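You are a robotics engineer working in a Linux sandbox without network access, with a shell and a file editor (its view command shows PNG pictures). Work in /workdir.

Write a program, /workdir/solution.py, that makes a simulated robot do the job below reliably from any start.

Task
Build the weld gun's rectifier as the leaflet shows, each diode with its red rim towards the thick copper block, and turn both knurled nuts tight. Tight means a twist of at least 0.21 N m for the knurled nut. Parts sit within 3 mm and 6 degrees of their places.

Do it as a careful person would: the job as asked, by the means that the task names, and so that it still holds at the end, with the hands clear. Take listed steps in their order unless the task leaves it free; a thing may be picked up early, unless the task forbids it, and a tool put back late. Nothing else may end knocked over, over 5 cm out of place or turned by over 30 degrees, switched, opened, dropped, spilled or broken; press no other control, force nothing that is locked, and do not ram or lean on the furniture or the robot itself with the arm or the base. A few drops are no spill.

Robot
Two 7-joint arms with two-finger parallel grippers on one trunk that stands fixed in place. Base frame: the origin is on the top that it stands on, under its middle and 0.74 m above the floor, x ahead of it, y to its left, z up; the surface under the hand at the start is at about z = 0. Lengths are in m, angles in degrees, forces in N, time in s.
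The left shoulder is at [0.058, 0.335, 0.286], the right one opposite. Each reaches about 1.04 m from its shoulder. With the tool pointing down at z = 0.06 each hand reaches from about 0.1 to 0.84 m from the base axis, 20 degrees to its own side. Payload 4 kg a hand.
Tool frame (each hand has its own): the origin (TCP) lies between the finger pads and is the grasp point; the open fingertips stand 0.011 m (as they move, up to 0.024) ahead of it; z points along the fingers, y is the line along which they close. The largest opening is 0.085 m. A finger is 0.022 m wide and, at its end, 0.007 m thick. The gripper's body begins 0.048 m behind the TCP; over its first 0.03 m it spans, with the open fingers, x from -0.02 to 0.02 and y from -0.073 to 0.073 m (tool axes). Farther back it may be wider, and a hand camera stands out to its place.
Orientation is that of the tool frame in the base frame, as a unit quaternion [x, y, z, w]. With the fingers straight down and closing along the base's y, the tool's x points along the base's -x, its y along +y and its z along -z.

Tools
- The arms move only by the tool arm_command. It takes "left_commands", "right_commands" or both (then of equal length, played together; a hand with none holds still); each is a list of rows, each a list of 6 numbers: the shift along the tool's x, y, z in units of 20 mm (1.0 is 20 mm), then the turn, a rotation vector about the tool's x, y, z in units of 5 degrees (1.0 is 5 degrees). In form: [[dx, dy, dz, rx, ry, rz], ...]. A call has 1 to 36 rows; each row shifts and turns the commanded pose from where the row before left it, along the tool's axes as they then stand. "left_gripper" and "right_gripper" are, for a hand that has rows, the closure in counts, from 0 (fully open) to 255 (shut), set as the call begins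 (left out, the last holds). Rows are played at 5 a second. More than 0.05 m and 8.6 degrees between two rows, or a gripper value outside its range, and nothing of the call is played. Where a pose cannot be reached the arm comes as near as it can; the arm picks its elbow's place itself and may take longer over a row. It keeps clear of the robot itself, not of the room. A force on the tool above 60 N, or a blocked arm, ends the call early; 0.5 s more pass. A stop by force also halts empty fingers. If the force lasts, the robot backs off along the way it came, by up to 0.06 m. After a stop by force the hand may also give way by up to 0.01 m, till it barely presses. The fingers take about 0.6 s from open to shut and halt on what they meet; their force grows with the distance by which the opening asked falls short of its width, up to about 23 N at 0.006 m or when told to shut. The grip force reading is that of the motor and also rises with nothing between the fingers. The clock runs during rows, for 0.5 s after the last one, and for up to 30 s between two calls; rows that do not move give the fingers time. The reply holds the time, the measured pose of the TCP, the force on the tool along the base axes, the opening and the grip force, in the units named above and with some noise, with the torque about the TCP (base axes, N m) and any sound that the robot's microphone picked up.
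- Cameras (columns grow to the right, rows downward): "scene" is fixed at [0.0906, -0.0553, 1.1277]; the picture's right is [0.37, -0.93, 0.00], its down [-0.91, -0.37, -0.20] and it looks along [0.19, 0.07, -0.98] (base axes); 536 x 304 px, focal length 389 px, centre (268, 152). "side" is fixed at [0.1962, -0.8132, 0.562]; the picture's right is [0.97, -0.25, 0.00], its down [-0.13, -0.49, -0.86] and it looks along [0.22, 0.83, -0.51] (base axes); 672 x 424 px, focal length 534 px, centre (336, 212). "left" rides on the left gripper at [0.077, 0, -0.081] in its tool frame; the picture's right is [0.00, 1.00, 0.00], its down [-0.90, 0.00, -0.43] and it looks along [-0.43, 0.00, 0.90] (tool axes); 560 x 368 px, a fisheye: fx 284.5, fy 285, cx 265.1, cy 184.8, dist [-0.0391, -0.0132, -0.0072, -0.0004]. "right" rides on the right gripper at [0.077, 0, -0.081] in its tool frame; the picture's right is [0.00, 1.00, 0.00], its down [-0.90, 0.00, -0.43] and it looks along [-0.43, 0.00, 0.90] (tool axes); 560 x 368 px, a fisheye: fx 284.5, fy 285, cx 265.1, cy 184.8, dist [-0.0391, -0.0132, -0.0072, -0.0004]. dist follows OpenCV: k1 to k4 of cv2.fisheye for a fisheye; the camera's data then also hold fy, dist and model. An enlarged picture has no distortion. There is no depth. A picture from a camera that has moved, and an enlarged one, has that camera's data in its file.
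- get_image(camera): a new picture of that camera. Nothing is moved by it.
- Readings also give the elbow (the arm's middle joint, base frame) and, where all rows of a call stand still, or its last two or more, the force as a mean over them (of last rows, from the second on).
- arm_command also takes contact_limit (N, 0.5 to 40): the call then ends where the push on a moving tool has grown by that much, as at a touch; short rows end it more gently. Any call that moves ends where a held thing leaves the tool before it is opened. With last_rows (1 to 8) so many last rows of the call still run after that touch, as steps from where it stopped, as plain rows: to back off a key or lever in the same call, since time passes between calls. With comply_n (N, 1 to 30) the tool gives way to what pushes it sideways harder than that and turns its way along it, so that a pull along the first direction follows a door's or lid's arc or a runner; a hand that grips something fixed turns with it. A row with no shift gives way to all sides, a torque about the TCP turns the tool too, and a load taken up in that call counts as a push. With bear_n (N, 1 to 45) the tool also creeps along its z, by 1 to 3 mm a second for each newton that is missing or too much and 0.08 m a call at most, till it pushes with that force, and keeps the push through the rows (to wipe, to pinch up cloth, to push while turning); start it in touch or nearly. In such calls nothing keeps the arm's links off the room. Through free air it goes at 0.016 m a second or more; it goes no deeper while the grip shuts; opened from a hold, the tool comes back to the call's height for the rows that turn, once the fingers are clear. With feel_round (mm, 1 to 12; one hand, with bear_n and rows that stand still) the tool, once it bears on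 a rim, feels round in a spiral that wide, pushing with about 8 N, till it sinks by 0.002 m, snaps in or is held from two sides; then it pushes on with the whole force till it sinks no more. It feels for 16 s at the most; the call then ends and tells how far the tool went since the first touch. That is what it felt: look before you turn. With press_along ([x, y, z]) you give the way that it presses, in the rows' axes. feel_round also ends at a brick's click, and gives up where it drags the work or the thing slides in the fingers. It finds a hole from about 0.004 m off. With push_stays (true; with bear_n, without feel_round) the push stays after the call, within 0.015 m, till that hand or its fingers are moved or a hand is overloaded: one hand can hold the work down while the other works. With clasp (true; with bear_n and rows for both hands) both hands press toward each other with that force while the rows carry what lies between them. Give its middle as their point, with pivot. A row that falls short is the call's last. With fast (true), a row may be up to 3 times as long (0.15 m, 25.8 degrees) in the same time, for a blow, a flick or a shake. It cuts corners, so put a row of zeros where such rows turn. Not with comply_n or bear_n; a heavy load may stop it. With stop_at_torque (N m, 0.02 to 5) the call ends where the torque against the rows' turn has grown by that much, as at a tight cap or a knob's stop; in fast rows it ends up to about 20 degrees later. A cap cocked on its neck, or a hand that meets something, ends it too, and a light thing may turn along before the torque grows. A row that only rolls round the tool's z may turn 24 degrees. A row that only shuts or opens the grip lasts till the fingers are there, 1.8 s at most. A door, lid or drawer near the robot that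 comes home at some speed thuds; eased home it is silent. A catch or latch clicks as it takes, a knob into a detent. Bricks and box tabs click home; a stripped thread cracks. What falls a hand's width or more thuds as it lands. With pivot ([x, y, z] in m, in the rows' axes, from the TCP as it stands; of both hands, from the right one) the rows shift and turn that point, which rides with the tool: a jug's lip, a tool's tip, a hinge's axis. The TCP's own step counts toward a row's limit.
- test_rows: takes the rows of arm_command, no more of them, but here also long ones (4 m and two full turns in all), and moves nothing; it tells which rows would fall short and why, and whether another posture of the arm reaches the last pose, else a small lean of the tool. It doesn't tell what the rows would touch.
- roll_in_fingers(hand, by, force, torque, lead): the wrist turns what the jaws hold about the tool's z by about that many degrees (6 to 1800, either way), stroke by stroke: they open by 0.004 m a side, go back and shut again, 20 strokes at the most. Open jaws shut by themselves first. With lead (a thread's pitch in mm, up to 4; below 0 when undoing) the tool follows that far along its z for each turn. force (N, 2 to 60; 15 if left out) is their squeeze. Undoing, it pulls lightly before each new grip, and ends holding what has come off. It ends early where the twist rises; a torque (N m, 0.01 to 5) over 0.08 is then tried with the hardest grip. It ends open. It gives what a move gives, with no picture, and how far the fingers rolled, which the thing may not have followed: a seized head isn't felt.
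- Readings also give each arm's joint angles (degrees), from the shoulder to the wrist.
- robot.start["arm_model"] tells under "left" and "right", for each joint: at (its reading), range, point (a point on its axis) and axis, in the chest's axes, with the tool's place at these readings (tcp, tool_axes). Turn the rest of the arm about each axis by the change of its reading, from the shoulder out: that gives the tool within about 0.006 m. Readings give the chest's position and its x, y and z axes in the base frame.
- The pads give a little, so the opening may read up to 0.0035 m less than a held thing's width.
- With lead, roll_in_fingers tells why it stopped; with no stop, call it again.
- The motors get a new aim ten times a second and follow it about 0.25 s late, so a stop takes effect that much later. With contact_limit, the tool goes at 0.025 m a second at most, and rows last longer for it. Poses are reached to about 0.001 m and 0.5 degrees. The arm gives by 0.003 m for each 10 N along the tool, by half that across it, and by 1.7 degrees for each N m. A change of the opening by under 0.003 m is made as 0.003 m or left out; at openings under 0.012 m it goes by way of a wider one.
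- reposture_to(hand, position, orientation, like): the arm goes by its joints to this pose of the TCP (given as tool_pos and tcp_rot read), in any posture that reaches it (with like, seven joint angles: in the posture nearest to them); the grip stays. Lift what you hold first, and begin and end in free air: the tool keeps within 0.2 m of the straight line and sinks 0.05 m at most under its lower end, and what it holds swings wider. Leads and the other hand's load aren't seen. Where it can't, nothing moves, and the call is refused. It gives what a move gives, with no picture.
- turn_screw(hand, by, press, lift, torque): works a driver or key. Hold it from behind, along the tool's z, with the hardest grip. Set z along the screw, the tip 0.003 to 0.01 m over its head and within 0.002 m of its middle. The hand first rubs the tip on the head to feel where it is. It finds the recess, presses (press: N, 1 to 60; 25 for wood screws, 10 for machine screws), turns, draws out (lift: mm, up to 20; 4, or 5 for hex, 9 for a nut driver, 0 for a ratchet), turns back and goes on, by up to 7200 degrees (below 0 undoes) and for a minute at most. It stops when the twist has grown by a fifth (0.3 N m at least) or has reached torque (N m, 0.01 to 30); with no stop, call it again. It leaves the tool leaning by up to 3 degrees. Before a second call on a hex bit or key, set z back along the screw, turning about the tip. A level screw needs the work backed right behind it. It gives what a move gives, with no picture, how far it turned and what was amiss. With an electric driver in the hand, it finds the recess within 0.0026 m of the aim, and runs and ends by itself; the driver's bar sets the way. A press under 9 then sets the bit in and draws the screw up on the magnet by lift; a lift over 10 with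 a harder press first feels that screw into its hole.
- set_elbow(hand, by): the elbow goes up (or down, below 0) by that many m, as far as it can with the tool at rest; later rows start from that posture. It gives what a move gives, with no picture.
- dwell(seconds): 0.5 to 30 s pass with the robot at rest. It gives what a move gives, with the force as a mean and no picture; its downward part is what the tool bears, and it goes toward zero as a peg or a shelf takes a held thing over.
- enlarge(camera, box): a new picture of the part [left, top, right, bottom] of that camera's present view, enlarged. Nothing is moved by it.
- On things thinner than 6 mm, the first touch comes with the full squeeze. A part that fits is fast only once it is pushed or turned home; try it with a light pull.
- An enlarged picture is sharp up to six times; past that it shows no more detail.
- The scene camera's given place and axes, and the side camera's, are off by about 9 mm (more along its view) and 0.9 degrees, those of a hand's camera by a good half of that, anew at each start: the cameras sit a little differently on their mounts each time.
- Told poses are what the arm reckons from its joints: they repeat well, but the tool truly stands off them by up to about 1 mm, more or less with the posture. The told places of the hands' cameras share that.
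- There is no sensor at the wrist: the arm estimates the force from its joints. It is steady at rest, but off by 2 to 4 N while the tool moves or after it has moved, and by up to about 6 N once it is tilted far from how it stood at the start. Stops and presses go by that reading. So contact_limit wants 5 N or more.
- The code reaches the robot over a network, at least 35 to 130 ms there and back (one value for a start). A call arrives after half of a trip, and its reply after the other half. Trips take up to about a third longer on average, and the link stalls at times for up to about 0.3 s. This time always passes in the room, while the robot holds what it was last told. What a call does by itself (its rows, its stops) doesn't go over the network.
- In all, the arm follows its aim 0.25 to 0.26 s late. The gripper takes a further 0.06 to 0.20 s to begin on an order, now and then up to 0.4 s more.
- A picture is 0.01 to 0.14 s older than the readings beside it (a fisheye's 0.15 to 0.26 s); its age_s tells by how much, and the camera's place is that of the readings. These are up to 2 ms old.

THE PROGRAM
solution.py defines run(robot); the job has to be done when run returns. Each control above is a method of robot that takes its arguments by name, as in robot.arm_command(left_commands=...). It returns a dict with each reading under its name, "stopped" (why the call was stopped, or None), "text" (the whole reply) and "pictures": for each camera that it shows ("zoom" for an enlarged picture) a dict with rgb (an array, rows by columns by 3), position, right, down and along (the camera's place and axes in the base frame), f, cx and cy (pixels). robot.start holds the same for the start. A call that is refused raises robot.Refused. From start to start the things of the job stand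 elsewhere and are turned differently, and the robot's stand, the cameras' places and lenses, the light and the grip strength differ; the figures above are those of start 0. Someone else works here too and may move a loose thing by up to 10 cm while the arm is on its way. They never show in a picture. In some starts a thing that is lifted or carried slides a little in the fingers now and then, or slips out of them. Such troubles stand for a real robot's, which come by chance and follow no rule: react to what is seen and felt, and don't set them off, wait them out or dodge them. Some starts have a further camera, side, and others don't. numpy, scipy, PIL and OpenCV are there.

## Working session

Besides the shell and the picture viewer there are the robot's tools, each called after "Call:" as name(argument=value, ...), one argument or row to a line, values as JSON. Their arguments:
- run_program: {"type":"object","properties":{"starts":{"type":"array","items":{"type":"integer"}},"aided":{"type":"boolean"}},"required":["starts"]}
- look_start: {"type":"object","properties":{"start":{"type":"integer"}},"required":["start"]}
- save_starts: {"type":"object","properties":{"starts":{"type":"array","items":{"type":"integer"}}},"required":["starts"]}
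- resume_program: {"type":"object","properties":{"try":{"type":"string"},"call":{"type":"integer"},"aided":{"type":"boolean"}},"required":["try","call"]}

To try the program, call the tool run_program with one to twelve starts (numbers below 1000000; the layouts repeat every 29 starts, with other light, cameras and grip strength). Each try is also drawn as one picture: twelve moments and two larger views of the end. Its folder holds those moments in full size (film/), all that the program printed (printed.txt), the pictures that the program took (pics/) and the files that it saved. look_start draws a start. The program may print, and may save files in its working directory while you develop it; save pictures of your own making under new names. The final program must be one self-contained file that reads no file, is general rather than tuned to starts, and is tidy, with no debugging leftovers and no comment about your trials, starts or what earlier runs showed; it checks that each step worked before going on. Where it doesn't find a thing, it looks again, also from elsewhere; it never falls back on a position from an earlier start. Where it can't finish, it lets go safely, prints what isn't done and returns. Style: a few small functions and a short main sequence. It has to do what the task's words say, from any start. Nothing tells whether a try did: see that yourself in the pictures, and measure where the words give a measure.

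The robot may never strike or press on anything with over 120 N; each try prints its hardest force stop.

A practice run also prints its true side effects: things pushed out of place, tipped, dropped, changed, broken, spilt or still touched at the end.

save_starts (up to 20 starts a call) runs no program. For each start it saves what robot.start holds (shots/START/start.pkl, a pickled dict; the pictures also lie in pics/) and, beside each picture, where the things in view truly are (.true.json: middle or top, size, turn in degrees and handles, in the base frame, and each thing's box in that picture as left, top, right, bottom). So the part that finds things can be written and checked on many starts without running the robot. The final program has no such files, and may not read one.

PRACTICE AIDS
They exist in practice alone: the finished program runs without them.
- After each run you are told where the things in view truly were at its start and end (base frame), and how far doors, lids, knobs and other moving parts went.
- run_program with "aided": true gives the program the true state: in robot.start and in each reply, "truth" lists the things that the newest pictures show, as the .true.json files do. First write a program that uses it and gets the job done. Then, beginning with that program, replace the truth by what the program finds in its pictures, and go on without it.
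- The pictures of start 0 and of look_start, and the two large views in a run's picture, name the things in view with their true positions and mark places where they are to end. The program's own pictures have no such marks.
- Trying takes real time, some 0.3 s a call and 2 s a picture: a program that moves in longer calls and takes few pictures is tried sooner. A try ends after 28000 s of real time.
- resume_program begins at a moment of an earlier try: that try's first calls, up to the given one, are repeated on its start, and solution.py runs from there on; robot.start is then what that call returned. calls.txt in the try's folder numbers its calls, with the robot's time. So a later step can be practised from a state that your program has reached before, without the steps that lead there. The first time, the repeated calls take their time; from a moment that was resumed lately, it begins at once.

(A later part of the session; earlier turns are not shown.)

Call:
run_program(
  starts=[113,122,123,124,125,126,127,128,129,130,131,132],
)

```text
start 113: the program ran to its end; ended at 1797 s after 667 calls; force stops 0; side effects: none; picture: runs/020_start113/film.png
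truly, at the start (base frame, m): tie plate middle [0.3, 0.153, 0.056], turned -168.0 degrees; insulating sleeve middle [0.235, 0.269, 0.043], turned -90.0 degrees; insulating sleeve middle [0.235, 0.221, 0.043], turned -90.0 degrees; insulating board middle [0.43, 0.3, 0.016], turned -90.0 degrees; thin copper plate middle [0.354, 0.299, 0.006], turned -62.0 degrees; welding diode middle [0.157, 0.448, 0.007], turned 24.0 degrees; thick copper block middle [0.295, -0.015, 0.008], turned 8.0 degrees; welding diode middle [0.156, -0.001, 0.007], turned -72.0 degrees; thin copper plate middle [0.434, 0.467, 0.006], turned -140.0 degrees; thrust puck middle [0.175, 0.216, 0.007], turned -68.0 degrees; disc spring middle [0.43, -0.035, 0.017], turned -90.0 degrees; steel yoke middle [0.41, 0.117, 0.006], turned -87.0 degrees; knurled nut middle [0.37, -0.211, 0.009], turned -176.0 degrees; knurled nut middle [0.207, -0.228, 0.009], turned 85.0 degrees; leaflet middle [0.608, 0.002, 0.133], turned -89.0 degrees
truly, at the end (base frame, m): tie plate middle [0.299, 0.153, 0.056], turned -170.0 degrees; insulating sleeve middle [0.258, 0.145, 0.05], turned -91.0 degrees; insulating sleeve middle [0.341, 0.16, 0.05], turned -103.0 degrees; insulating board middle [0.3, 0.153, 0.015], turned 10.0 degrees; thin copper plate middle [0.298, 0.165, 0.071], turned 10.0 degrees; welding diode middle [0.301, 0.152, 0.058], turned -109.0 degrees; thick copper block middle [0.303, 0.141, 0.047], turned 10.0 degrees; thin copper plate middle [0.298, 0.164, 0.023], turned 10.0 degrees; thrust puck middle [0.301, 0.154, 0.08], turned -43.0 degrees; disc spring middle [0.3, 0.153, 0.085], turned -95.0 degrees; steel yoke middle [0.299, 0.153, 0.094], turned -170.0 degrees; knurled nut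 middle [0.258, 0.146, 0.108], turned -146.0 degrees; knurled nut middle [0.341, 0.16, 0.108], turned 105.0 degrees

start 122: the program ran to its end; ended at 1902 s after 729 calls; force stops 0; side effects: none; picture: runs/020_start122/film.png
truly, at the start (base frame, m): tie plate middle [0.238, -0.146, 0.056], turned 53.0 degrees; insulating sleeve middle [0.185, 0.269, 0.043], turned -90.0 degrees; insulating sleeve middle [0.185, 0.221, 0.043], turned -90.0 degrees; insulating board middle [0.38, 0.3, 0.016], turned -90.0 degrees; thin copper plate middle [0.036, 0.192, 0.006], turned 57.0 degrees; welding diode middle [0.181, 0.078, 0.007], turned -82.0 degrees; thick copper block middle [0.461, -0.186, 0.008], turned 3.0 degrees; welding diode middle [0.226, 0.153, 0.007], turned -56.0 degrees; thin copper plate middle [0.294, 0.354, 0.006], turned 87.0 degrees; thrust puck middle [0.304, 0.164, 0.007], turned -153.0 degrees; disc spring middle [0.38, -0.035, 0.017], turned -90.0 degrees; steel yoke middle [0.12, -0.026, 0.006], turned -64.0 degrees; knurled nut middle [0.208, -0.3, 0.009], turned -84.0 degrees; knurled nut middle [0.298, 0.032, 0.009], turned 89.0 degrees; leaflet middle [0.577, 0.103, 0.133], turned -100.0 degrees
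truly, at the end (base frame, m): tie plate middle [0.238, -0.147, 0.056], turned 52.0 degrees; insulating sleeve middle [0.263, -0.114, 0.05], turned -107.0 degrees; insulating sleeve middle [0.212, -0.18, 0.05], turned -107.0 degrees; insulating board middle [0.237, -0.147, 0.015], turned -128.0 degrees; thin copper plate middle [0.228, -0.14, 0.023], turned 52.0 degrees; welding diode middle [0.237, -0.147, 0.032], turned -119.0 degrees; thick copper block middle [0.247, -0.154, 0.047], turned 52.0 degrees; welding diode middle [0.238, -0.146, 0.058], turned -84.0 degrees; thin copper plate middle [0.229, -0.139, 0.071], turned 52.0 degrees; thrust puck middle [0.238, -0.147, 0.08], turned 154.0 degrees; disc spring middle [0.237, -0.147, 0.085], turned -98.0 degrees; steel yoke middle [0.238, -0.147, 0.094], turned -128.0 degrees; knurled nut middle [0.264, -0.114, 0.108], turned -100.0 degrees; knurled nut middle [0.212, -0.18, 0.108], turned 44.0 degrees

start 123: the program ran to its end; ended at 1748 s after 709 calls; force stops 0; side effects: none; picture: runs/020_start123/film.png
truly, at the start (base frame, m): tie plate middle [0.57, -0.122, 0.056], turned 72.0 degrees; insulating sleeve middle [0.431, -0.115, 0.043], turned 0.0 degrees; insulating sleeve middle [0.479, -0.115, 0.043], turned 0.0 degrees; insulating board middle [0.4, 0.08, 0.016], turned 0.0 degrees; thin copper plate middle [0.489, -0.283, 0.006], turned -93.0 degrees; welding diode middle [0.53, 0.063, 0.007], turned -97.0 degrees; thick copper block middle [0.647, -0.262, 0.008], turned -160.0 degrees; welding diode middle [0.691, -0.078, 0.007], turned -58.0 degrees; thin copper plate middle [0.171, -0.158, 0.006], turned 149.0 degrees; thrust puck middle [0.829, -0.123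, 0.007], turned -21.0 degrees; disc spring middle [0.735, 0.08, 0.017], turned 0.0 degrees; steel yoke middle [0.901, 0.119, 0.006], turned 34.0 degrees; knurled nut middle [0.745, -0.162, 0.009], turned 137.0 degrees; knurled nut middle [0.86, 0.034, 0.009], turned 72.0 degrees; leaflet middle [0.564, 0.254, 0.133], turned 6.0 degrees
truly, at the end (base frame, m): tie plate middle [0.571, -0.123, 0.056], turned 72.0 degrees; insulating sleeve middle [0.557, -0.163, 0.05], turned -18.0 degrees; insulating sleeve middle [0.584, -0.084, 0.05], turned -1.0 degrees; insulating board middle [0.57, -0.123, 0.015], turned 71.0 degrees; thin copper plate middle [0.559, -0.12, 0.023], turned 71.0 degrees; welding diode middle [0.57, -0.125, 0.032], turned -99.0 degrees; thick copper block middle [0.582, -0.127, 0.047], turned 72.0 degrees; welding diode middle [0.571, -0.124, 0.058], turned 161.0 degrees; thin copper plate middle [0.559, -0.119, 0.071], turned 71.0 degrees; thrust puck middle [0.571, -0.123, 0.08], turned -8.0 degrees; disc spring middle [0.571, -0.124, 0.085], turned 41.0 degrees; steel yoke middle [0.571, -0.124, 0.094], turned 71.0 degrees; knurled nut middle [0.557, -0.163, 0.108], turned 112.0 degrees; knurled nut middle [0.584, -0.083, 0.108], turned -29.0 degrees

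start 124: the program ran to its end; ended at 2201 s after 765 calls; force stops 0; side effects: none; picture: runs/020_start124/film.png
truly, at the start (base frame, m): tie plate middle [0.354, 0.117, 0.056], turned 89.0 degrees; insulating sleeve middle [0.185, 0.319, 0.043], turned -90.0 degrees; insulating sleeve middle [0.185, 0.271, 0.043], turned -90.0 degrees; insulating board middle [0.38, 0.35, 0.016], turned -90.0 degrees; thin copper plate middle [0.317, 0.284, 0.006], turned -58.0 degrees; welding diode middle [0.113, 0.509, 0.007], turned 89.0 degrees; thick copper block middle [0.299, -0.264, 0.008], turned 101.0 degrees; welding diode middle [0.231, 0.103, 0.007], turned -22.0 degrees; thin copper plate middle [0.317, 0.473, 0.006], turned -100.0 degrees; thrust puck middle [0.127, 0.0, 0.007], turned -133.0 degrees; disc spring middle [0.38, 0.015, 0.017], turned -90.0 degrees; steel yoke middle [0.412, -0.106, 0.006], turned -7.0 degrees; knurled nut middle [0.137, 0.239, 0.009], turned -107.0 degrees; knurled nut middle [0.137, -0.122, 0.009], turned -29.0 degrees; leaflet middle [0.596, 0.157, 0.133], turned -97.0 degrees
truly, at the end (base frame, m): tie plate middle [0.353, 0.116, 0.056], turned 86.0 degrees; insulating sleeve middle [0.357, 0.157, 0.05], turned -123.0 degrees; insulating sleeve middle [0.351, 0.074, 0.05], turned -107.0 degrees; insulating board middle [0.353, 0.116, 0.015], turned 86.0 degrees; thin copper plate middle [0.342, 0.117, 0.071], turned 86.0 degrees; welding diode middle [0.354, 0.114, 0.058], turned 71.0 degrees; thick copper block middle [0.366, 0.114, 0.047], turned 86.0 degrees; welding diode middle [0.353, 0.117, 0.032], turned -25.0 degrees; thin copper plate middle [0.341, 0.117, 0.023], turned 86.0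 degrees; thrust puck middle [0.353, 0.116, 0.08], turned -77.0 degrees; disc spring middle [0.352, 0.116, 0.085], turned -109.0 degrees; steel yoke middle [0.354, 0.116, 0.094], turned 86.0 degrees; knurled nut middle [0.356, 0.158, 0.108], turned 132.0 degrees; knurled nut middle [0.35, 0.074, 0.108], turned -25.0 degrees; leaflet middle [0.596, 0.157, 0.133], turned -97.0 degrees
EXC TimeoutError('cap')

start 125: the program ran to its end; ended at 2201 s after 903 calls; force stops 0; side effects: rs nut1 is still touched; picture: runs/020_start125/film.png
truly, at the start (base frame, m): tie plate middle [0.038, -0.193, 0.056], turned 93.0 degrees; insulating sleeve middle [0.185, 0.169, 0.043], turned -90.0 degrees; insulating sleeve middle [0.185, 0.121, 0.043], turned -90.0 degrees; insulating board middle [0.38, 0.2, 0.016], turned -90.0 degrees; thin copper plate middle [0.238, 0.002, 0.006], turned -83.0 degrees; welding diode middle [0.31, 0.123, 0.007], turned -87.0 degrees; thick copper block middle [0.259, -0.419, 0.008], turned 24.0 degrees; welding diode middle [0.159, -0.235, 0.007], turned -142.0 degrees; thin copper plate middle [0.245, 0.351, 0.006], turned 128.0 degrees; thrust puck middle [0.263, -0.179, 0.007], turned 89.0 degrees; disc spring middle [0.38, -0.135, 0.017], turned -90.0 degrees; steel yoke middle [0.454, -0.351, 0.006], turned 70.0 degrees; knurled nut middle [0.365, -0.195, 0.009], turned -33.0 degrees; knurled nut middle [0.378, -0.319, 0.009], turned -133.0 degrees; leaflet middle [0.554, -0.041, 0.133], turned -94.0 degrees
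truly, at the end (base frame, m): tie plate middle [0.055, -0.16, 0.056], turned 93.0 degrees; insulating sleeve middle [0.053, -0.119, 0.05], turned 158.0 degrees; insulating sleeve middle [0.057, -0.203, 0.05], turned -43.0 degrees; insulating board middle [0.055, -0.161, 0.015], turned -87.0 degrees; thin copper plate middle [0.043, -0.162, 0.023], turned 93.0 degrees; welding diode middle [0.055, -0.161, 0.032], turned -144.0 degrees; thick copper block middle [0.067, -0.161, 0.047], turned 93.0 degrees; welding diode middle [0.056, -0.162, 0.058], turned -60.0 degrees; thin copper plate middle [0.043, -0.162, 0.071], turned 92.0 degrees; thrust puck middle [0.054, -0.162, 0.08], turned 79.0 degrees; disc spring middle [0.054, -0.162, 0.085], turned -147.0 degrees; steel yoke middle [0.055, -0.16, 0.094], turned 92.0 degrees; knurled nut middle [0.057, -0.202, 0.108], turned 83.0 degrees; knurled nut middle [0.053, -0.118, 0.108], turned -63.0 degrees
EXC TimeoutError('cap')

start 126: the program ran to its end; ended at 1625 s after 720 calls; force stops 0; side effects: none; picture: runs/020_start126/film.png
truly, at the start (base frame, m): tie plate middle [0.428, -0.288, 0.056], turned 162.0 degrees; insulating sleeve middle [0.431, -0.115, 0.043], turned 0.0 degrees; insulating sleeve middle [0.479, -0.115, 0.043], turned 0.0 degrees; insulating board middle [0.4, 0.08, 0.016], turned 0.0 degrees; thin copper plate middle [0.284, -0.122, 0.006], turned -86.0 degrees; welding diode middle [0.565, -0.061, 0.007], turned -69.0 degrees; thick copper block middle [0.748, -0.025, 0.008], turned 113.0 degrees; welding diode middle [0.645, -0.112, 0.007], turned 98.0 degrees; thin copper plate middle [0.279, 0.063, 0.006], turned 78.0 degrees; thrust puck middle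 [0.576, -0.174, 0.007], turned -161.0 degrees; disc spring middle [0.735, 0.08, 0.017], turned 0.0 degrees; steel yoke middle [0.579, 0.047, 0.006], turned 4.0 degrees; knurled nut middle [0.761, -0.17, 0.009], turned 26.0 degrees; knurled nut middle [0.885, 0.058, 0.009], turned -142.0 degrees; leaflet middle [0.507, 0.261, 0.133], turned 5.0 degrees
truly, at the end (base frame, m): tie plate middle [0.428, -0.289, 0.056], turned 161.0 degrees; insulating sleeve middle [0.469, -0.303, 0.05], turned -15.0 degrees; insulating sleeve middle [0.389, -0.276, 0.05], turned -17.0 degrees; insulating board middle [0.429, -0.289, 0.015], turned -19.0 degrees; thin copper plate middle [0.425, -0.301, 0.023], turned 161.0 degrees; welding diode middle [0.43, -0.289, 0.058], turned 160.0 degrees; thick copper block middle [0.433, -0.278, 0.047], turned 162.0 degrees; welding diode middle [0.428, -0.289, 0.032], turned 49.0 degrees; thin copper plate middle [0.424, -0.301, 0.071], turned 161.0 degrees; thrust puck middle [0.428, -0.29, 0.08], turned -164.0 degrees; disc spring middle [0.429, -0.289, 0.085], turned -49.0 degrees; steel yoke middle [0.428, -0.289, 0.094], turned -19.0 degrees; knurled nut middle [0.468, -0.303, 0.108], turned 1.0 degrees; knurled nut middle [0.388, -0.276, 0.108], turned 8.0 degrees

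start 127: the program ran to its end; ended at 1407 s after 614 calls; force stops 0; side effects: none; picture: runs/020_start127/film.png
truly, at the start (base frame, m): tie plate middle [0.351, 0.056, 0.056], turned 168.0 degrees; insulating sleeve middle [0.235, 0.169, 0.043], turned -90.0 degrees; insulating sleeve middle [0.235, 0.121, 0.043], turned -90.0 degrees; insulating board middle [0.43, 0.2, 0.016], turned -90.0 degrees; thin copper plate middle [0.254, -0.132, 0.006], turned -117.0 degrees; welding diode middle [0.207, 0.05, 0.007], turned 93.0 degrees; thick copper block middle [0.404, -0.25, 0.008], turned 88.0 degrees; welding diode middle [0.172, 0.135, 0.007], turned -74.0 degrees; thin copper plate middle [0.341, 0.233, 0.006], turned -88.0 degrees; thrust puck middle [0.121, -0.158, 0.007], turned 106.0 degrees; disc spring middle [0.43, -0.135, 0.017], turned -90.0 degrees; steel yoke middle [0.402, -0.074, 0.006], turned -1.0 degrees; knurled nut middle [0.481, -0.265, 0.009], turned -4.0 degrees; knurled nut middle [0.228, -0.355, 0.009], turned -105.0 degrees; leaflet middle [0.599, 0.09, 0.133], turned -90.0 degrees
truly, at the end (base frame, m): tie plate middle [0.35, 0.055, 0.056], turned 168.0 degrees; insulating sleeve middle [0.309, 0.064, 0.05], turned -102.0 degrees; insulating sleeve middle [0.392, 0.046, 0.05], turned -117.0 degrees; insulating board middle [0.351, 0.055, 0.015], turned 168.0 degrees; thin copper plate middle [0.347, 0.044, 0.023], turned 168.0 degrees; welding diode middle [0.349, 0.055, 0.032], turned 32.0 degrees; thick copper block middle [0.353, 0.067, 0.047], turned 167.0 degrees; welding diode middle [0.35, 0.056, 0.058], turned 152.0 degrees; thin copper plate middle [0.349, 0.043, 0.071], turned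 168.0 degrees; thrust puck middle [0.351, 0.055, 0.08], turned 152.0 degrees; disc spring middle [0.35, 0.055, 0.085], turned -72.0 degrees; steel yoke middle [0.35, 0.055, 0.094], turned -12.0 degrees; knurled nut middle [0.309, 0.064, 0.108], turned 17.0 degrees; knurled nut middle [0.391, 0.046, 0.108], turned -100.0 degrees

start 128: the program ran to its end; ended at 1774 s after 671 calls; force stops 0; side effects: none; picture: runs/020_start128/film.png
truly, at the start (base frame, m): tie plate middle [0.328, 0.094, 0.056], turned -31.0 degrees; insulating sleeve middle [0.235, 0.219, 0.043], turned -90.0 degrees; insulating sleeve middle [0.235, 0.171, 0.043], turned -90.0 degrees; insulating board middle [0.43, 0.25, 0.016], turned -90.0 degrees; thin copper plate middle [0.135, 0.2, 0.006], turned 90.0 degrees; welding diode middle [0.334, 0.281, 0.007], turned -174.0 degrees; thick copper block middle [0.325, -0.119, 0.008], turned 153.0 degrees; welding diode middle [0.315, -0.013, 0.007], turned 19.0 degrees; thin copper plate middle [0.25, 0.411, 0.006], turned -81.0 degrees; thrust puck middle [0.385, -0.231, 0.007], turned 119.0 degrees; disc spring middle [0.43, -0.085, 0.017], turned -90.0 degrees; steel yoke middle [0.24, -0.311, 0.006], turned 97.0 degrees; knurled nut middle [0.203, 0.048, 0.009], turned -52.0 degrees; knurled nut middle [0.368, -0.302, 0.009], turned 49.0 degrees; leaflet middle [0.626, -0.069, 0.133], turned -93.0 degrees
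truly, at the end (base frame, m): tie plate middle [0.328, 0.093, 0.056], turned -33.0 degrees; insulating sleeve middle [0.363, 0.071, 0.05], turned -104.0 degrees; insulating sleeve middle [0.293, 0.116, 0.05], turned -104.0 degrees; insulating board middle [0.329, 0.094, 0.015], turned 147.0 degrees; thin copper plate middle [0.321, 0.084, 0.023], turned 148.0 degrees; welding diode middle [0.327, 0.094, 0.032], turned 124.0 degrees; thick copper block middle [0.335, 0.103, 0.047], turned 147.0 degrees; welding diode middle [0.329, 0.092, 0.058], turned 42.0 degrees; thin copper plate middle [0.322, 0.082, 0.071], turned 147.0 degrees; thrust puck middle [0.329, 0.093, 0.08], turned 131.0 degrees; disc spring middle [0.329, 0.093, 0.085], turned -108.0 degrees; steel yoke middle [0.327, 0.094, 0.094], turned 147.0 degrees; knurled nut middle [0.363, 0.071, 0.108], turned -63.0 degrees; knurled nut middle [0.293, 0.116, 0.108], turned 37.0 degrees

start 129: the program ran to its end; ended at 311 s after 238 calls; force stops 0; side effects: none; picture: runs/020_start129/film.png
truly, at the start (base frame, m): tie plate middle [0.113, -0.188, 0.056], turned 45.0 degrees; insulating sleeve middle [0.235, 0.119, 0.043], turned -90.0 degrees; insulating sleeve middle [0.235, 0.071, 0.043], turned -90.0 degrees; insulating board middle [0.43, 0.15, 0.016], turned -90.0 degrees; thin copper plate middle [0.272, -0.013, 0.006], turned 94.0 degrees; welding diode middle [0.337, 0.361, 0.007], turned 90.0 degrees; thick copper block middle [0.254, -0.176, 0.008], turned -12.0 degrees; welding diode middle [0.447, 0.036, 0.007], turned -58.0 degrees; thin copper plate middle [0.467, 0.289, 0.006], turned -46.0 degrees; thrust puck middle [0.217, -0.336, 0.007], turned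 -21.0 degrees; disc spring middle [0.43, -0.185, 0.017], turned -90.0 degrees; steel yoke middle [0.393, -0.302, 0.006], turned -111.0 degrees; knurled nut middle [0.241, -0.409, 0.009], turned 30.0 degrees; knurled nut middle [0.504, -0.371, 0.009], turned -28.0 degrees; leaflet middle [0.64, -0.018, 0.133], turned -98.0 degrees
truly, at the end (base frame, m): tie plate middle [0.113, -0.188, 0.056], turned 45.0 degrees; insulating sleeve middle [0.235, 0.119, 0.043], turned -90.0 degrees; insulating sleeve middle [0.15, -0.267, 0.006], turned 99.0 degrees; insulating board middle [0.43, 0.15, 0.016], turned -90.0 degrees; thin copper plate middle [0.272, -0.013, 0.006], turned 94.0 degrees; welding diode middle [0.337, 0.361, 0.007], turned 90.0 degrees; thick copper block middle [0.254, -0.176, 0.008], turned -12.0 degrees; welding diode middle [0.447, 0.036, 0.007], turned -58.0 degrees; thin copper plate middle [0.467, 0.289, 0.006], turned -46.0 degrees; thrust puck middle [0.217, -0.336, 0.007], turned -21.0 degrees; disc spring middle [0.43, -0.185, 0.017], turned -90.0 degrees; steel yoke middle [0.393, -0.302, 0.006], turned -111.0 degrees; knurled nut middle [0.241, -0.409, 0.009], turned 30.0 degrees; knurled nut middle [0.504, -0.371, 0.009], turned -28.0 degrees
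Not done: sleeve, sleeve, insulating board, thin copper plate, diode, thick copper block, turned diode, thin copper plate, thrust puck, disc spring, yoke, knurled nut, knurled nut, tightening both nuts; the left hand did not get there: None.

start 130: the program ran to its end; ended at 1926 s after 798 calls; force stops 0; side effects: none; picture: runs/020_start130/film.png
truly, at the start (base frame, m): tie plate middle [0.548, 0.076, 0.056], turned 95.0 degrees; insulating sleeve middle [0.769, 0.115, 0.043], turned -180.0 degrees; insulating sleeve middle [0.721, 0.115, 0.043], turned -180.0 degrees; insulating board middle [0.797, -0.078, 0.016], turned -180.0 degrees; thin copper plate middle [0.762, 0.212, 0.006], turned 166.0 degrees; welding diode middle [0.647, 0.027, 0.007], turned -100.0 degrees; thick copper block middle [0.237, 0.257, 0.008], turned 135.0 degrees; welding diode middle [0.303, -0.112, 0.007], turned 103.0 degrees; thin copper plate middle [0.978, 0.042, 0.006], turned -61.0 degrees; thrust puck middle [0.697, -0.079, 0.007], turned 93.0 degrees; disc spring middle [0.465, -0.08, 0.017], turned 180.0 degrees; steel yoke middle [0.56, -0.063, 0.006], turned -65.0 degrees; knurled nut middle [0.209, 0.151, 0.009], turned -90.0 degrees; knurled nut middle [0.525, 0.2, 0.009], turned -92.0 degrees; leaflet middle [0.628, -0.282, 0.133], turned -167.0 degrees
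truly, at the end (base frame, m): tie plate middle [0.55, 0.077, 0.056], turned 94.0 degrees; insulating sleeve middle [0.547, 0.119, 0.05], turned 171.0 degrees; insulating sleeve middle [0.553, 0.036, 0.05], turned 170.0 degrees; insulating board middle [0.549, 0.078, 0.015], turned -86.0 degrees; thin copper plate middle [0.539, 0.076, 0.023], turned 94.0 degrees; welding diode middle [0.55, 0.077, 0.032], turned -148.0 degrees; thick copper block middle [0.562, 0.078, 0.047], turned 94.0 degrees; welding diode middle [0.55, 0.078, 0.058], turned 93.0 degrees; thin copper plate middle [0.538, 0.077, 0.071], turned 93.0 degrees; thrust puck middle [0.55, 0.078, 0.08], turned 127.0 degrees; disc spring middle [0.55, 0.078, 0.085], turned -161.0 degrees; steel yoke middle [0.55, 0.077, 0.094], turned -87.0 degrees; knurled nut middle [0.547, 0.119, 0.108], turned -140.0 degrees; knurled nut middle [0.553, 0.035, 0.108], turned -142.0 degrees

start 131: the program ran to its end; ended at 1462 s after 660 calls; force stops 0; side effects: none; picture: runs/020_start131/film.png
truly, at the start (base frame, m): tie plate middle [0.319, -0.053, 0.056], turned -14.0 degrees; insulating sleeve middle [0.235, 0.169, 0.043], turned -90.0 degrees; insulating sleeve middle [0.235, 0.121, 0.043], turned -90.0 degrees; insulating board middle [0.43, 0.2, 0.016], turned -90.0 degrees; thin copper plate middle [0.32, 0.063, 0.006], turned 4.0 degrees; welding diode middle [0.199, -0.022, 0.007], turned 106.0 degrees; thick copper block middle [0.345, -0.442, 0.008], turned 85.0 degrees; welding diode middle [0.493, -0.273, 0.007], turned 37.0 degrees; thin copper plate middle [0.285, 0.364, 0.006], turned -151.0 degrees; thrust puck middle [0.105, -0.008, 0.007], turned -93.0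 degrees; disc spring middle [0.43, -0.135, 0.017], turned -90.0 degrees; steel yoke middle [0.041, -0.123, 0.006], turned -151.0 degrees; knurled nut middle [0.259, -0.14, 0.009], turned -11.0 degrees; knurled nut middle [0.364, -0.149, 0.009], turned -109.0 degrees; leaflet middle [0.631, 0.037, 0.133], turned -95.0 degrees
truly, at the end (base frame, m): tie plate middle [0.319, -0.055, 0.056], turned -15.0 degrees; insulating sleeve middle [0.279, -0.044, 0.05], turned -120.0 degrees; insulating sleeve middle [0.361, -0.066, 0.05], turned -105.0 degrees; insulating board middle [0.32, -0.055, 0.015], turned 165.0 degrees; thin copper plate middle [0.316, -0.067, 0.023], turned 164.0 degrees; welding diode middle [0.319, -0.055, 0.032], turned 135.0 degrees; thick copper block middle [0.324, -0.043, 0.047], turned 164.0 degrees; welding diode middle [0.32, -0.054, 0.058], turned 17.0 degrees; thin copper plate middle [0.316, -0.067, 0.071], turned 164.0 degrees; thrust puck middle [0.32, -0.055, 0.08], turned -77.0 degrees; disc spring middle [0.32, -0.055, 0.085], turned -75.0 degrees; steel yoke middle [0.319, -0.055, 0.094], turned -16.0 degrees; knurled nut middle [0.279, -0.044, 0.108], turned -7.0 degrees; knurled nut middle [0.36, -0.066, 0.108], turned -102.0 degrees

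start 132: the program ran to its end; ended at 1876 s after 702 calls; force stops 0; side effects: none; picture: runs/020_start132/film.png
truly, at the start (base frame, m): tie plate middle [0.056, 0.152, 0.056], turned -159.0 degrees; insulating sleeve middle [0.235, 0.219, 0.043], turned -90.0 degrees; insulating sleeve middle [0.235, 0.171, 0.043], turned -90.0 degrees; insulating board middle [0.43, 0.25, 0.016], turned -90.0 degrees; thin copper plate middle [0.283, -0.089, 0.006], turned 132.0 degrees; welding diode middle [0.203, 0.369, 0.007], turned -102.0 degrees; thick copper block middle [0.321, -0.226, 0.008], turned -175.0 degrees; welding diode middle [0.437, 0.111, 0.007], turned -94.0 degrees; thin copper plate middle [0.381, 0.374, 0.006], turned 113.0 degrees; thrust puck middle [0.447, -0.272, 0.007], turned 127.0 degrees; disc spring middle [0.43, -0.085, 0.017], turned -90.0 degrees; steel yoke middle [0.334, 0.079, 0.006], turned -40.0 degrees; knurled nut middle [0.422, -0.144, 0.009], turned -121.0 degrees; knurled nut middle [0.111, -0.175, 0.009], turned -173.0 degrees; leaflet middle [0.629, -0.053, 0.133], turned -81.0 degrees
truly, at the end (base frame, m): tie plate middle [0.057, 0.149, 0.056], turned -162.0 degrees; insulating sleeve middle [0.018, 0.136, 0.05], turned -67.0 degrees; insulating sleeve middle [0.097, 0.162, 0.05], turned -83.0 degrees; insulating board middle [0.058, 0.149, 0.015], turned -162.0 degrees; thin copper plate middle [0.054, 0.161, 0.023], turned 18.0 degrees; welding diode middle [0.057, 0.15, 0.058], turned -172.0 degrees; thick copper block middle [0.061, 0.138, 0.047], turned 18.0 degrees; welding diode middle [0.058, 0.149, 0.032], turned -87.0 degrees; thin copper plate middle [0.054, 0.161, 0.071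], turned 18.0 degrees; thrust puck middle [0.057, 0.15, 0.08], turned 175.0 degrees; disc spring middle [0.057, 0.151, 0.085], turned -57.0 degrees; steel yoke middle [0.057, 0.149, 0.094], turned -162.0 degrees; knurled nut middle [0.017, 0.136, 0.108], turned -124.0 degrees; knurled nut middle [0.097, 0.162, 0.108], turned -112.0 degrees
```

```bash
cd /workdir; for s in 113 122 123 124 125 126 127 128 129 130 131 132; do f=runs/020_start$s/log.txt; echo "== $s $(tail -1 $f) unwound $(grep -c unwound $f)"; grep 'TROUBLE\|SLIDE' $f | sed -E 's/  +/ /g; s/thin copper //; s/thick copper //; s/insulating //; s/knurled //' | cut -c1-90 | awk '{k=$0; sub(/^[0-9]+ /,"",k); if(k==p){n++}else{if(n)print "   x" n; n=0; print}; p=k} END{if(n)print "   x" n}' | head -14; grep ' seat ' $f | sed -E 's/thin copper //; s/thick copper //; s/insulating //; s/knurled //; s/thrust //; s/disc //; s/turned /t/' | awk '{printf "%s%s%.0f ", substr($3,1,2), ($4=="True"?"+":"~"), $5}'; echo; grep ROLL $f | awk '{n++; if($4!="None"){printf "%d@%s(%s) ", n,$3,$4; n=0}} END{print n}'; done
```

```text
== 113 1797 real 3859 cpu 66  unwound 3
sl+92 sl+1 sl+93 sl+1 bo+69 bo+2 pl+65 pl+1 di+1 bl+43 bl+1 td+1 pl+17 pl+1 pu+-0 sp+0 yo+16 yo+-0 nu+0 nu+1 
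30@0.240(the) 32@0.240(the) 9@0.240(the) 8@0.280(the) 0
== 122 1902 real 4218 cpu 78  unwound 5
sl+93 sl+2 sl+93 sl+2 bo+70 bo+2 pl+65 pl+0 di+1 bl+43 bl+1 td+0 pl+17 pl+1 pu+1 sp+1 yo+18 yo+0 nu+1 nu+0 
32@0.240(the) 28@0.280(the) 11@0.240(the) 9@0.240(the) 0
== 123 1748 real 3810 cpu 105  unwound 5
711 TROUBLE the right hand did not get there: None 
1125 TROUBLE the nut is not where it was 
sl+92 sl+1 sl+93 sl+1 bo+69 bo+2 pl+65 pl+1 di+1 bl+43 bl+1 td+1 pl+17 pl+0 pu+0 sp+0 yo+17 yo+-0 nu+0 nu+0 
25@0.330(the) 27@0.280(the) 1@0.330(the) 6@0.330(the) 0
== 124 2201 real 4660 cpu 90  unwound 6
584 SLIDE plate right (321.9 252.2 22.9 y121.9 t0.0) (287.3 232.2 25.9 y121.9 t0.0) (30, 0
sl+92 sl+1 sl+93 sl+1 bo+68 bo+2 pl+65 pl+1 di+1 bl+42 bl+1 td+0 pl+17 pl+1 pu+-0 sp+1 yo+17 yo+0 nu+1 nu+0 
31@0.240(the) 42@0.240(the) 22
== 125 2200 real 4312 cpu 122  unwound 10
136 SLIDE tie plate left (33.0 -152.4 93.7 y-176.6 t0.0) (53.0 -117.8 96.7 y-176.6 t0.0) (
254 TROUBLE the left hand did not get there: None 
264 TROUBLE the tie plate is not where it was 
306 TROUBLE the right hand did not get there: stopped in row 15 (right hand): the held thi
981 TROUBLE the turned diode is not where it was 
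2173 TROUBLE the left hand did not get there: None 
sl+91 sl+1 sl+94 sl+1 bo+69 bo+1 pl+64 pl+1 di+-0 bl+43 bl+1 td+1 pl+17 pl+1 pu+-0 sp+0 yo+17 yo+-0 nu+-0 nu+1 
25@0.330(the) 25@0.330(the) 1@0.330(the) 0
== 126 1625 real 3411 cpu 85  unwound 3
359 TROUBLE the right hand did not get there: stopped in row 16 (right hand): the held thi
sl+92 sl+1 sl+92 sl+0 bo+75 bo+69 bo+2 pl+66 pl+1 di+1 bl+43 bl+1 td+0 pl+17 pl+0 pu+-1 sp+1 yo+17 yo+0 nu+0 nu+-0 
25@0.330(the) 25@0.330(the) 1@0.330(the) 1@0.330(the) 0
== 127 1407 real 3166 cpu 66  unwound 2
sl+92 sl+1 sl+92 sl+1 bo+69 bo+1 pl+65 pl+0 di+1 bl+43 bl+1 td+-0 pl+17 pl+0 pu+0 sp+1 yo+17 yo+-0 nu+0 nu+0 
25@0.330(the) 25@0.330(the) 1@0.330(the) 1@0.330(the) 0
== 128 1774 real 3905 cpu 86  unwound 4
551 TROUBLE the plate is not where it was 
804 TROUBLE the yoke does not sit in its place 
sl+92 sl+2 sl+93 sl+2 bo+69 bo+3 pl+65 pl+2 di+1 bl+43 bl+1 td+1 pl+16 pl+1 pu+-0 sp+2 yo+17 yo+-1 nu+0 nu+0 
27@0.280(the) 28@0.280(the) 7@0.280(the) 7@0.280(the) 0
== 129 310 real 778 cpu 55  unwound 1
212 TROUBLE the sleeve does not go down to its place 
214 TROUBLE the left hand did not get there: None 
   x27
sl+113 sl+103 sl+103 sl+103 sl+103 sl+103 sl+103 sl+103 sl+103 sl+103 

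== 130 1926 real 3715 cpu 134  unwound 4
385 TROUBLE the fingers did not close on the diode 
438 TROUBLE the diode is not where it was 
   x4
893 SLIDE plate left (947.6 69.3 23.0 y-46.7 t55.0) (915.5 92.1 26.0 y-21.7 t55.0) (-30, 0
999 TROUBLE the plate did not come up 
sl+92 sl+2 sl+93 sl+1 bo+69 bo+1 pl+65 pl+1 di+1 bl+44 bl+1 td+1 pl+16 pl+1 pu+1 sp+0 yo+17 yo+0 nu+1 nu+1 
25@0.330(the) 25@0.330(the) 1@0.330(the) 1@0.330(the) 0
== 131 1462 real 3384 cpu 78  unwound 5
sl+97 sl+96 sl+92 sl+0 sl+93 sl+1 bo+69 bo+2 pl+65 pl+1 di+1 bl+43 bl+1 td+0 pl+16 pl+1 pu+0 sp+1 yo+16 yo+0 nu+1 nu+1 
25@0.330(the) 25@0.330(the) 1@0.330(the) 1@0.330(the) 0
== 132 1876 real 4231 cpu 75  unwound 3
sl+93 sl+2 sl+93 sl+2 bo+69 bo+3 pl+65 pl+1 di+1 bl+44 bl+1 td+1 pl+17 pl+1 pu+0 sp+1 yo+17 yo+1 nu+1 nu+1 
30@0.280(the) 31@0.240(the) 8@0.280(the) 8@0.280(the) 0
```

```bash
cd /workdir && for s in 113 127 124; do echo == $s; grep 'ROLL\|seat knurled\|grip . knurled' runs/020_start$s/log.txt | sed -E 's/  +/ /g; s/the twist at the wrist rose to the torque asked for/TORQUE/; s/knurled //; s/\.000//; s/00 \[/ [/' | cut -c1-110 | awk -v s=$s '{n++; if (s==113 && (n<5 || n>21 && n<36 || n>66) || s==127 && (n>22&&n<30 || n>52) || s==124 && (n>24&&n<36 || n>58 && n<72)) print}'; done
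```

```text
== 113
741 grip r nut 27.200 (371.4 -210.4 27.8 y14.6 t0.3) [0.2 0.6 0.3] 
765 seat nut True 0.127 (259.2 144.5 106.4 y72.6 t0.6) [1. 0.4 1. ] 
773 ROLL 0.330 None 90 (260.0 144.5 134.9 y-18.1 t1.0) 41.6 [ 74 38 12 86 -8 57 -79] 
784 ROLL 0.330 None 90 (260.1 144.7 130.5 y-17.8 t0.9) 41.2 [ 73 38 9 87 -6 56 -80] 
985 ROLL 0.330 None 90 (259.2 144.8 131.0 y-17.8 t1.1) 41.6 [ 71 38 6 87 -3 56 -82] 
996 ROLL 0.330 None 90 (259.9 144.5 130.6 y-17.9 t0.8) 41.6 [ 71 38 6 87 -3 56 -82] 
1007 ROLL 0.330 None 90 (259.5 144.9 131.8 y-17.7 t1.2) 41.6 [ 71 38 6 86 -3 57 -82] 
1018 ROLL 0.330 None 90 (259.9 144.6 131.5 y-17.9 t0.9) 41.6 [ 71 38 6 86 -4 57 -82] 
1029 ROLL 0.330 None 90 (259.8 144.6 131.6 y-17.8 t1.1) 41.6 [ 71 38 6 86 -3 56 -82] 
1041 ROLL 0.330 None 90 (259.2 144.9 131.6 y-17.9 t1.2) 41.2 [ 71 38 6 86 -3 57 -83] 
1053 ROLL 0.330 None 90 (259.5 144.7 131.8 y-18.1 t0.4) 42.4 [ 71 38 6 87 -4 56 -82] 
1072 ROLL 0.280 None 90 (258.4 145.3 132.0 y-16.9 t1.3) 42.4 [ 71 38 6 86 -3 57 -82] 
1084 ROLL 0.280 None 90 (258.4 145.4 131.7 y-17.7 t1.0) 42.4 [ 71 38 6 87 -3 56 -82] 
1112 ROLL 0.240 None 90 (257.4 145.6 131.0 y-26.9 t0.6) 42.0 [ 73 38 8 87 -5 56 -90] 
1129 ROLL 0.240 TORQUE 17 (258.3 146.3 131.6 y50.1 t1.3) 42.8 [ 61 39 -12 86 10 57 -26] 
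1162 grip l nut 27.200 (206.6 -227.1 27.8 y-75.1 t0.4) [-0.3 -0.3 1.4] 
1182 seat nut True 1.079 (340.2 161.9 107.4 y-33.7 t0.5) [ 0. -0.3 0.3] 
1189 ROLL 0.330 None 90 (339.4 161.2 135.5 y-123.9 t0.3) 41.6 [ 2 22 -38 122 20 42 72] 
1561 grip l nut 27.200 (256.5 146.2 125.2 y-40.5 t0.3) [-0.8 -1.4 0.3] 
1569 ROLL 0.330 None 90 (258.8 144.7 125.4 y-130.3 t0.5) 41.2 [ 6 19 -44 132 22 36 64] 
1581 ROLL 0.330 None 90 (258.9 146.3 130.0 y-130.8 t0.2) 41.6 [ 6 18 -44 132 20 37 66] 
1594 ROLL 0.330 None 90 (259.1 146.2 131.7 y-130.5 t0.3) 41.6 [ 6 17 -43 131 19 37 67] 
1606 ROLL 0.330 None 90 (258.6 146.0 130.1 y-130.5 t0.3) 41.6 [ 7 17 -42 132 19 37 67] 
1618 ROLL 0.330 None 90 (258.9 146.2 130.3 y-130.2 t0.3) 41.6 [ 7 17 -42 132 19 37 67] 
1630 ROLL 0.330 None 90 (258.7 146.5 129.4 y-130.9 t0.5) 41.6 [ 8 17 -41 132 19 36 67] 
1643 ROLL 0.280 None 90 (258.7 146.0 131.5 y-130.3 t0.3) 41.6 [ 8 17 -41 131 18 37 68] 
1656 ROLL 0.280 None 90 (258.7 146.1 130.4 y-130.6 t0.4) 41.6 [ 8 17 -41 132 18 37 68] 
1671 ROLL 0.240 TORQUE 2 (256.0 146.6 129.6 y-43.1 t0.1) 41.6 [ 26 13 -19 132 8 35 -8] 
1689 grip l nut 27.200 (339.2 160.8 125.9 y-30.6 t0.4) [-0.7 -3.9 0.8] 
1697 ROLL 0.330 None 90 (340.4 160.0 125.0 y-120.6 t0.2) 41.6 [ 2 24 -37 123 22 40 67] 
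1709 ROLL 0.330 None 90 (341.3 160.7 131.4 y-120.7 t0.7) 41.6 [ 1 23 -37 122 20 41 69] 
1720 ROLL 0.330 None 90 (340.9 160.6 129.3 y-120.3 t0.3) 41.6 [ 2 23 -36 122 20 40 68] 
1732 ROLL 0.330 None 90 (340.8 161.0 131.1 y-120.7 t0.1) 41.6 [ 3 22 -36 122 20 41 68] 
1745 ROLL 0.330 None 90 (341.0 161.2 129.5 y-120.5 t0.7) 41.6 [ 2 23 -36 122 20 40 69] 
1757 ROLL 0.330 None 90 (341.2 160.9 130.7 y-120.7 t0.4) 41.6 [ 2 22 -36 122 20 41 69] 
1770 ROLL 0.280 None 90 (340.8 160.2 130.4 y-121.0 t0.3) 41.6 [ 3 22 -36 122 20 41 69] 
1787 ROLL 0.280 TORQUE 29 (339.7 161.5 129.8 y-64.4 t0.1) 42.0 [ 14 20 -21 123 11 39 22] 
== 127
957 ROLL 0.330 None 90 (392.9 46.5 130.2 y-131.2 t1.0) 42.0 [ 17 35 -36 101 25 53 68] 
968 ROLL 0.330 None 90 (393.2 46.7 131.2 y-131.4 t1.1) 42.0 [ 17 35 -36 101 25 53 68] 
979 ROLL 0.330 None 90 (392.2 47.1 130.6 y-131.6 t1.0) 42.0 [ 17 35 -36 102 25 53 68] 
990 ROLL 0.330 None 90 (392.3 46.1 130.5 y-131.3 t1.2) 42.0 [ 17 35 -36 101 25 53 68] 
1007 ROLL 0.330 TORQUE 32 (391.2 46.4 131.5 y-47.6 t0.6) 42.3 [ 31 30 -13 102 9 49 -1] 
1034 grip r nut 27.200 (481.3 -264.4 27.1 y14.9 t0.1) [-0.2 0.1 -0.1] 
1062 seat nut True 0.033 (309.2 62.8 106.3 y62.6 t0.2) [-0.7 -0.5 -0.2] 
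1323 ROLL 0.330 None 90 (309.9 63.1 131.0 y-27.2 t0.8) 41.2 [ 63 32 7 98 -4 50 -81] 
1338 ROLL 0.330 TORQUE 11 (310.4 64.6 131.0 y39.9 t0.5) 41.2 [ 50 33 -11 97 8 51 -25] 
1355 grip r nut 27.200 (391.2 45.3 127.7 y41.4 t0.2) [ 1.6 -1. 0.1] 
1366 ROLL 0.330 TORQUE 7 (391.2 45.4 127.6 y34.8 t0.3) 41.2 [ 43 37 -9 90 7 54 -19] 
1385 grip r nut 28 (309.1 63.3 125.6 y54.6 t0.1) [-0.5 0.6 -0.5] 
1397 ROLL 0.330 TORQUE 7 (308.8 63.2 125.5 y28.9 t0.2) 42.0 [ 52 33 -8 98 5 50 -33] 
== 124
1162 ROLL 0.330 None 90 (353.0 74.3 129.9 y-136.3 t0.8) 41.5 [ 14 30 -38 111 26 48 70] 
1173 ROLL 0.330 None 90 (353.1 74.6 129.8 y-136.9 t0.3) 41.5 [ 14 30 -39 111 26 47 71] 
1184 ROLL 0.330 None 90 (352.8 73.9 129.8 y-136.6 t0.4) 41.3 [ 13 30 -39 111 25 48 71] 
1196 ROLL 0.330 None 90 (352.5 73.5 129.7 y-136.4 t0.7) 42.5 [ 14 30 -38 111 26 48 70] 
1208 ROLL 0.330 None 90 (353.3 74.6 128.5 y-136.6 t0.5) 42.5 [ 14 30 -38 111 26 48 70] 
1219 ROLL 0.330 None 90 (352.8 74.9 130.5 y-136.3 t0.3) 42.5 [ 13 30 -39 111 25 48 70] 
1240 ROLL 0.280 None 90 (352.6 73.8 130.7 y-138.3 t0.5) 42.5 [ 14 30 -39 111 26 48 72] 
1252 ROLL 0.280 None 90 (352.7 73.9 130.5 y-136.5 t0.3) 42.5 [ 14 30 -39 111 25 48 70] 
1268 ROLL 0.240 TORQUE 17 (352.7 73.7 130.0 y-67.2 t0.3) 42.5 [ 27 26 -20 112 13 44 14] 
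1303 grip r nut 28 (140.3 239.5 29.9 y-14.8 t9.7) [-0.2 1.7 -0.5] 
1351 grip l nut 27.200 (280.5 41.8 27.0 y-105.0 t0.1) [2.2 0.5 3.2] 
1623 ROLL 0.330 None 90 (355.3 158.3 131.3 y-121.8 t0.3) 41.5 [ 3 24 -35 120 20 42 71] 
1634 ROLL 0.330 None 90 (355.1 157.7 129.7 y-122.0 t0.3) 41.5 [ 4 24 -35 120 21 42 70] 
1646 ROLL 0.330 None 90 (354.7 158.0 130.4 y-122.4 t0.1) 41.3 [ 3 24 -35 120 20 42 71] 
1658 ROLL 0.330 None 90 (355.1 157.7 131.1 y-121.7 t0.4) 42.0 [ 3 24 -35 119 20 43 71] 
1671 ROLL 0.330 None 90 (355.1 158.2 130.8 y-122.1 t0.5) 42.0 [ 4 24 -35 120 21 42 70] 
1683 ROLL 0.280 None 90 (355.1 157.7 130.6 y-121.8 t0.4) 42.0 [ 3 24 -35 119 20 43 71] 
1695 ROLL 0.280 None 90 (355.5 158.1 130.6 y-122.2 t0.1) 42.0 [ 3 24 -35 120 20 42 71] 
1707 ROLL 0.240 None 90 (355.2 157.7 130.3 y-122.1 t0.5) 42.0 [ 3 24 -35 120 20 43 71] 
1719 ROLL 0.240 None 90 (355.5 158.6 130.0 y-122.0 t0.2) 42.0 [ 3 24 -35 120 21 42 70] 
1731 ROLL 0.240 None 90 (355.3 157.9 129.6 y-122.4 t0.1) 42.0 [ 3 24 -35 120 20 42 71] 
1744 ROLL 0.240 None 90 (355.4 157.9 130.8 y-121.6 t0.3) 42.0 [ 3 24 -35 120 20 42 70] 
1764 grip l nut 27.200 (352.3 73.6 127.2 y-38.2 t0.3) [ 1.4 -3.1 2.9] 
1773 ROLL 0.330 None 90 (351.2 73.5 126.6 y-127.7 t0.1) 41.3 [ 14 30 -38 112 26 46 61] 
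```

```bash
cd /workdir && grep -n -B1 -A1 '11[5-9][0-9]\.. s roll' runs/020_start124/calls.txt | cut -d- -f2- | head -20; grep 'seat knurled\|ROLL' runs/020_start124/log.txt | head -24 | cut -c1-100 | sed -n '1,2p;19,24p'; cat > solution.py <<'EOF'
import numpy as np
np.set_printoptions(precision=3, suppress=True, linewidth=200)
def run(robot):
    Z = [0] * 6
    def cmd(rows, tag=None, **k):
        r = robot.arm_command(left_commands=rows, **k)
        if tag: show(r, tag)
        return r
    def show(r, tag):
        q = r['left_tcp_rot']; yaw = -2 * np.degrees(np.arctan2(q[0], q[1]))
        print(tag, 't%.0f' % r['t'], 'yaw %.1f z %.1f' % (yaw, r['left_tool_pos'][2] * 1000), 'Tz %.3f' % r['left_ft_torque'][2], np.array(r['left_wrist_force']), 'w %.1f F %.1f' % (r['left_gripper_width'] * 1000, r['left_gripper_force']), r['stopped'] or '')
    def roll(deg): return [[0, 0, 0, 0, 0, np.sign(deg) * 4 / 5]] * int(abs(deg) // 4)
    def back(deg): return [[0, 0, 0, 0, 0, -8 / 5]] * int(deg // 8) + [Z]
    def ramp(tag, steps):
        cmd([Z] * 6, tag + ' shut', left_gripper=255)
        out = []
        for s in steps:
            r = cmd(roll(s) + [Z] * 4); out.append(r['left_ft_torque'][2])
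        print('   ', np.array(out)); show(r, tag + ' end')
        cmd([Z] * 5, tag + ' open', left_gripper=130); cmd(back(sum(steps)))
    show(robot.start, 'start')
    out = [cmd(roll(8) + [Z] * 4)['left_ft_torque'][2] for _ in range(4)]; print('free', np.array(out)); cmd(back(32), 'back')
    for i in range(4): ramp('high%d' % i, [4, 4, 8, 16, 16, 16, 24])
    cmd([[0, 0, .25, 0, 0, 0], Z, Z])
    for i in range(2): ramp('low%d' % i, [4, 4, 8, 16, 16, 16, 24])
    for tq in (0.33, 0.28, 0.24):
        r = robot.roll_in_fingers(hand='left', by=90, torque=tq, force=60, lead=1.25); show(r, 'roll60 %.2f' % tq); print(r.get('fingers rolled'))
        cmd(back(8 * round(r['fingers rolled'] / 8)))
EOF
```

```text
534 1142.5 s arm_command
535:535 1150.1 s roll_in_fingers
536 1153.7 s arm_command
537:537 1161.5 s roll_in_fingers
538 1165.0 s arm_command
539:539 1172.6 s roll_in_fingers
540 1176.2 s arm_command
541:541 1184.4 s roll_in_fingers
542 1188.0 s arm_command
543:543 1196.2 s roll_in_fingers
544 1199.7 s arm_command
909  seat knurled nut True 0.684 (352.6 74.8 107.0 y-46.5 t0.5) [0.5 0.7 4.1] 
917 ROLL 0.330 None 90.000 (352.3 74.4 133.7 y-136.5 t0.3) 41.300 [ 21  27 -27 111  17  46  79] 
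1106 ROLL 0.330 None 90.000 (352.5 74.1 129.9 y-136.4 t0.5) 41.500 [ 14  30 -38 111  25  48  70] 
1117 ROLL 0.330 None 90.000 (352.1 74.0 129.7 y-136.5 t0.3) 41.500 [ 14  30 -38 111  25  47  71] 
1128 ROLL 0.330 None 90.000 (352.5 74.0 129.6 y-136.6 t0.6) 41.500 [ 14  30 -38 111  26  48  70] 
1139 ROLL 0.330 None 90.000 (352.7 73.7 129.1 y-136.5 t0.5) 41.500 [ 14  30 -38 111  26  47  70] 
1150 ROLL 0.330 None 90.000 (353.8 74.8 130.2 y-136.6 t0.3) 41.500 [ 13  30 -39 111  25  48  71] 
1162 ROLL 0.330 None 90.000 (353.0 74.3 129.9 y-136.3 t0.8) 41.500 [ 14  30 -38 111  26  48  70] 
```

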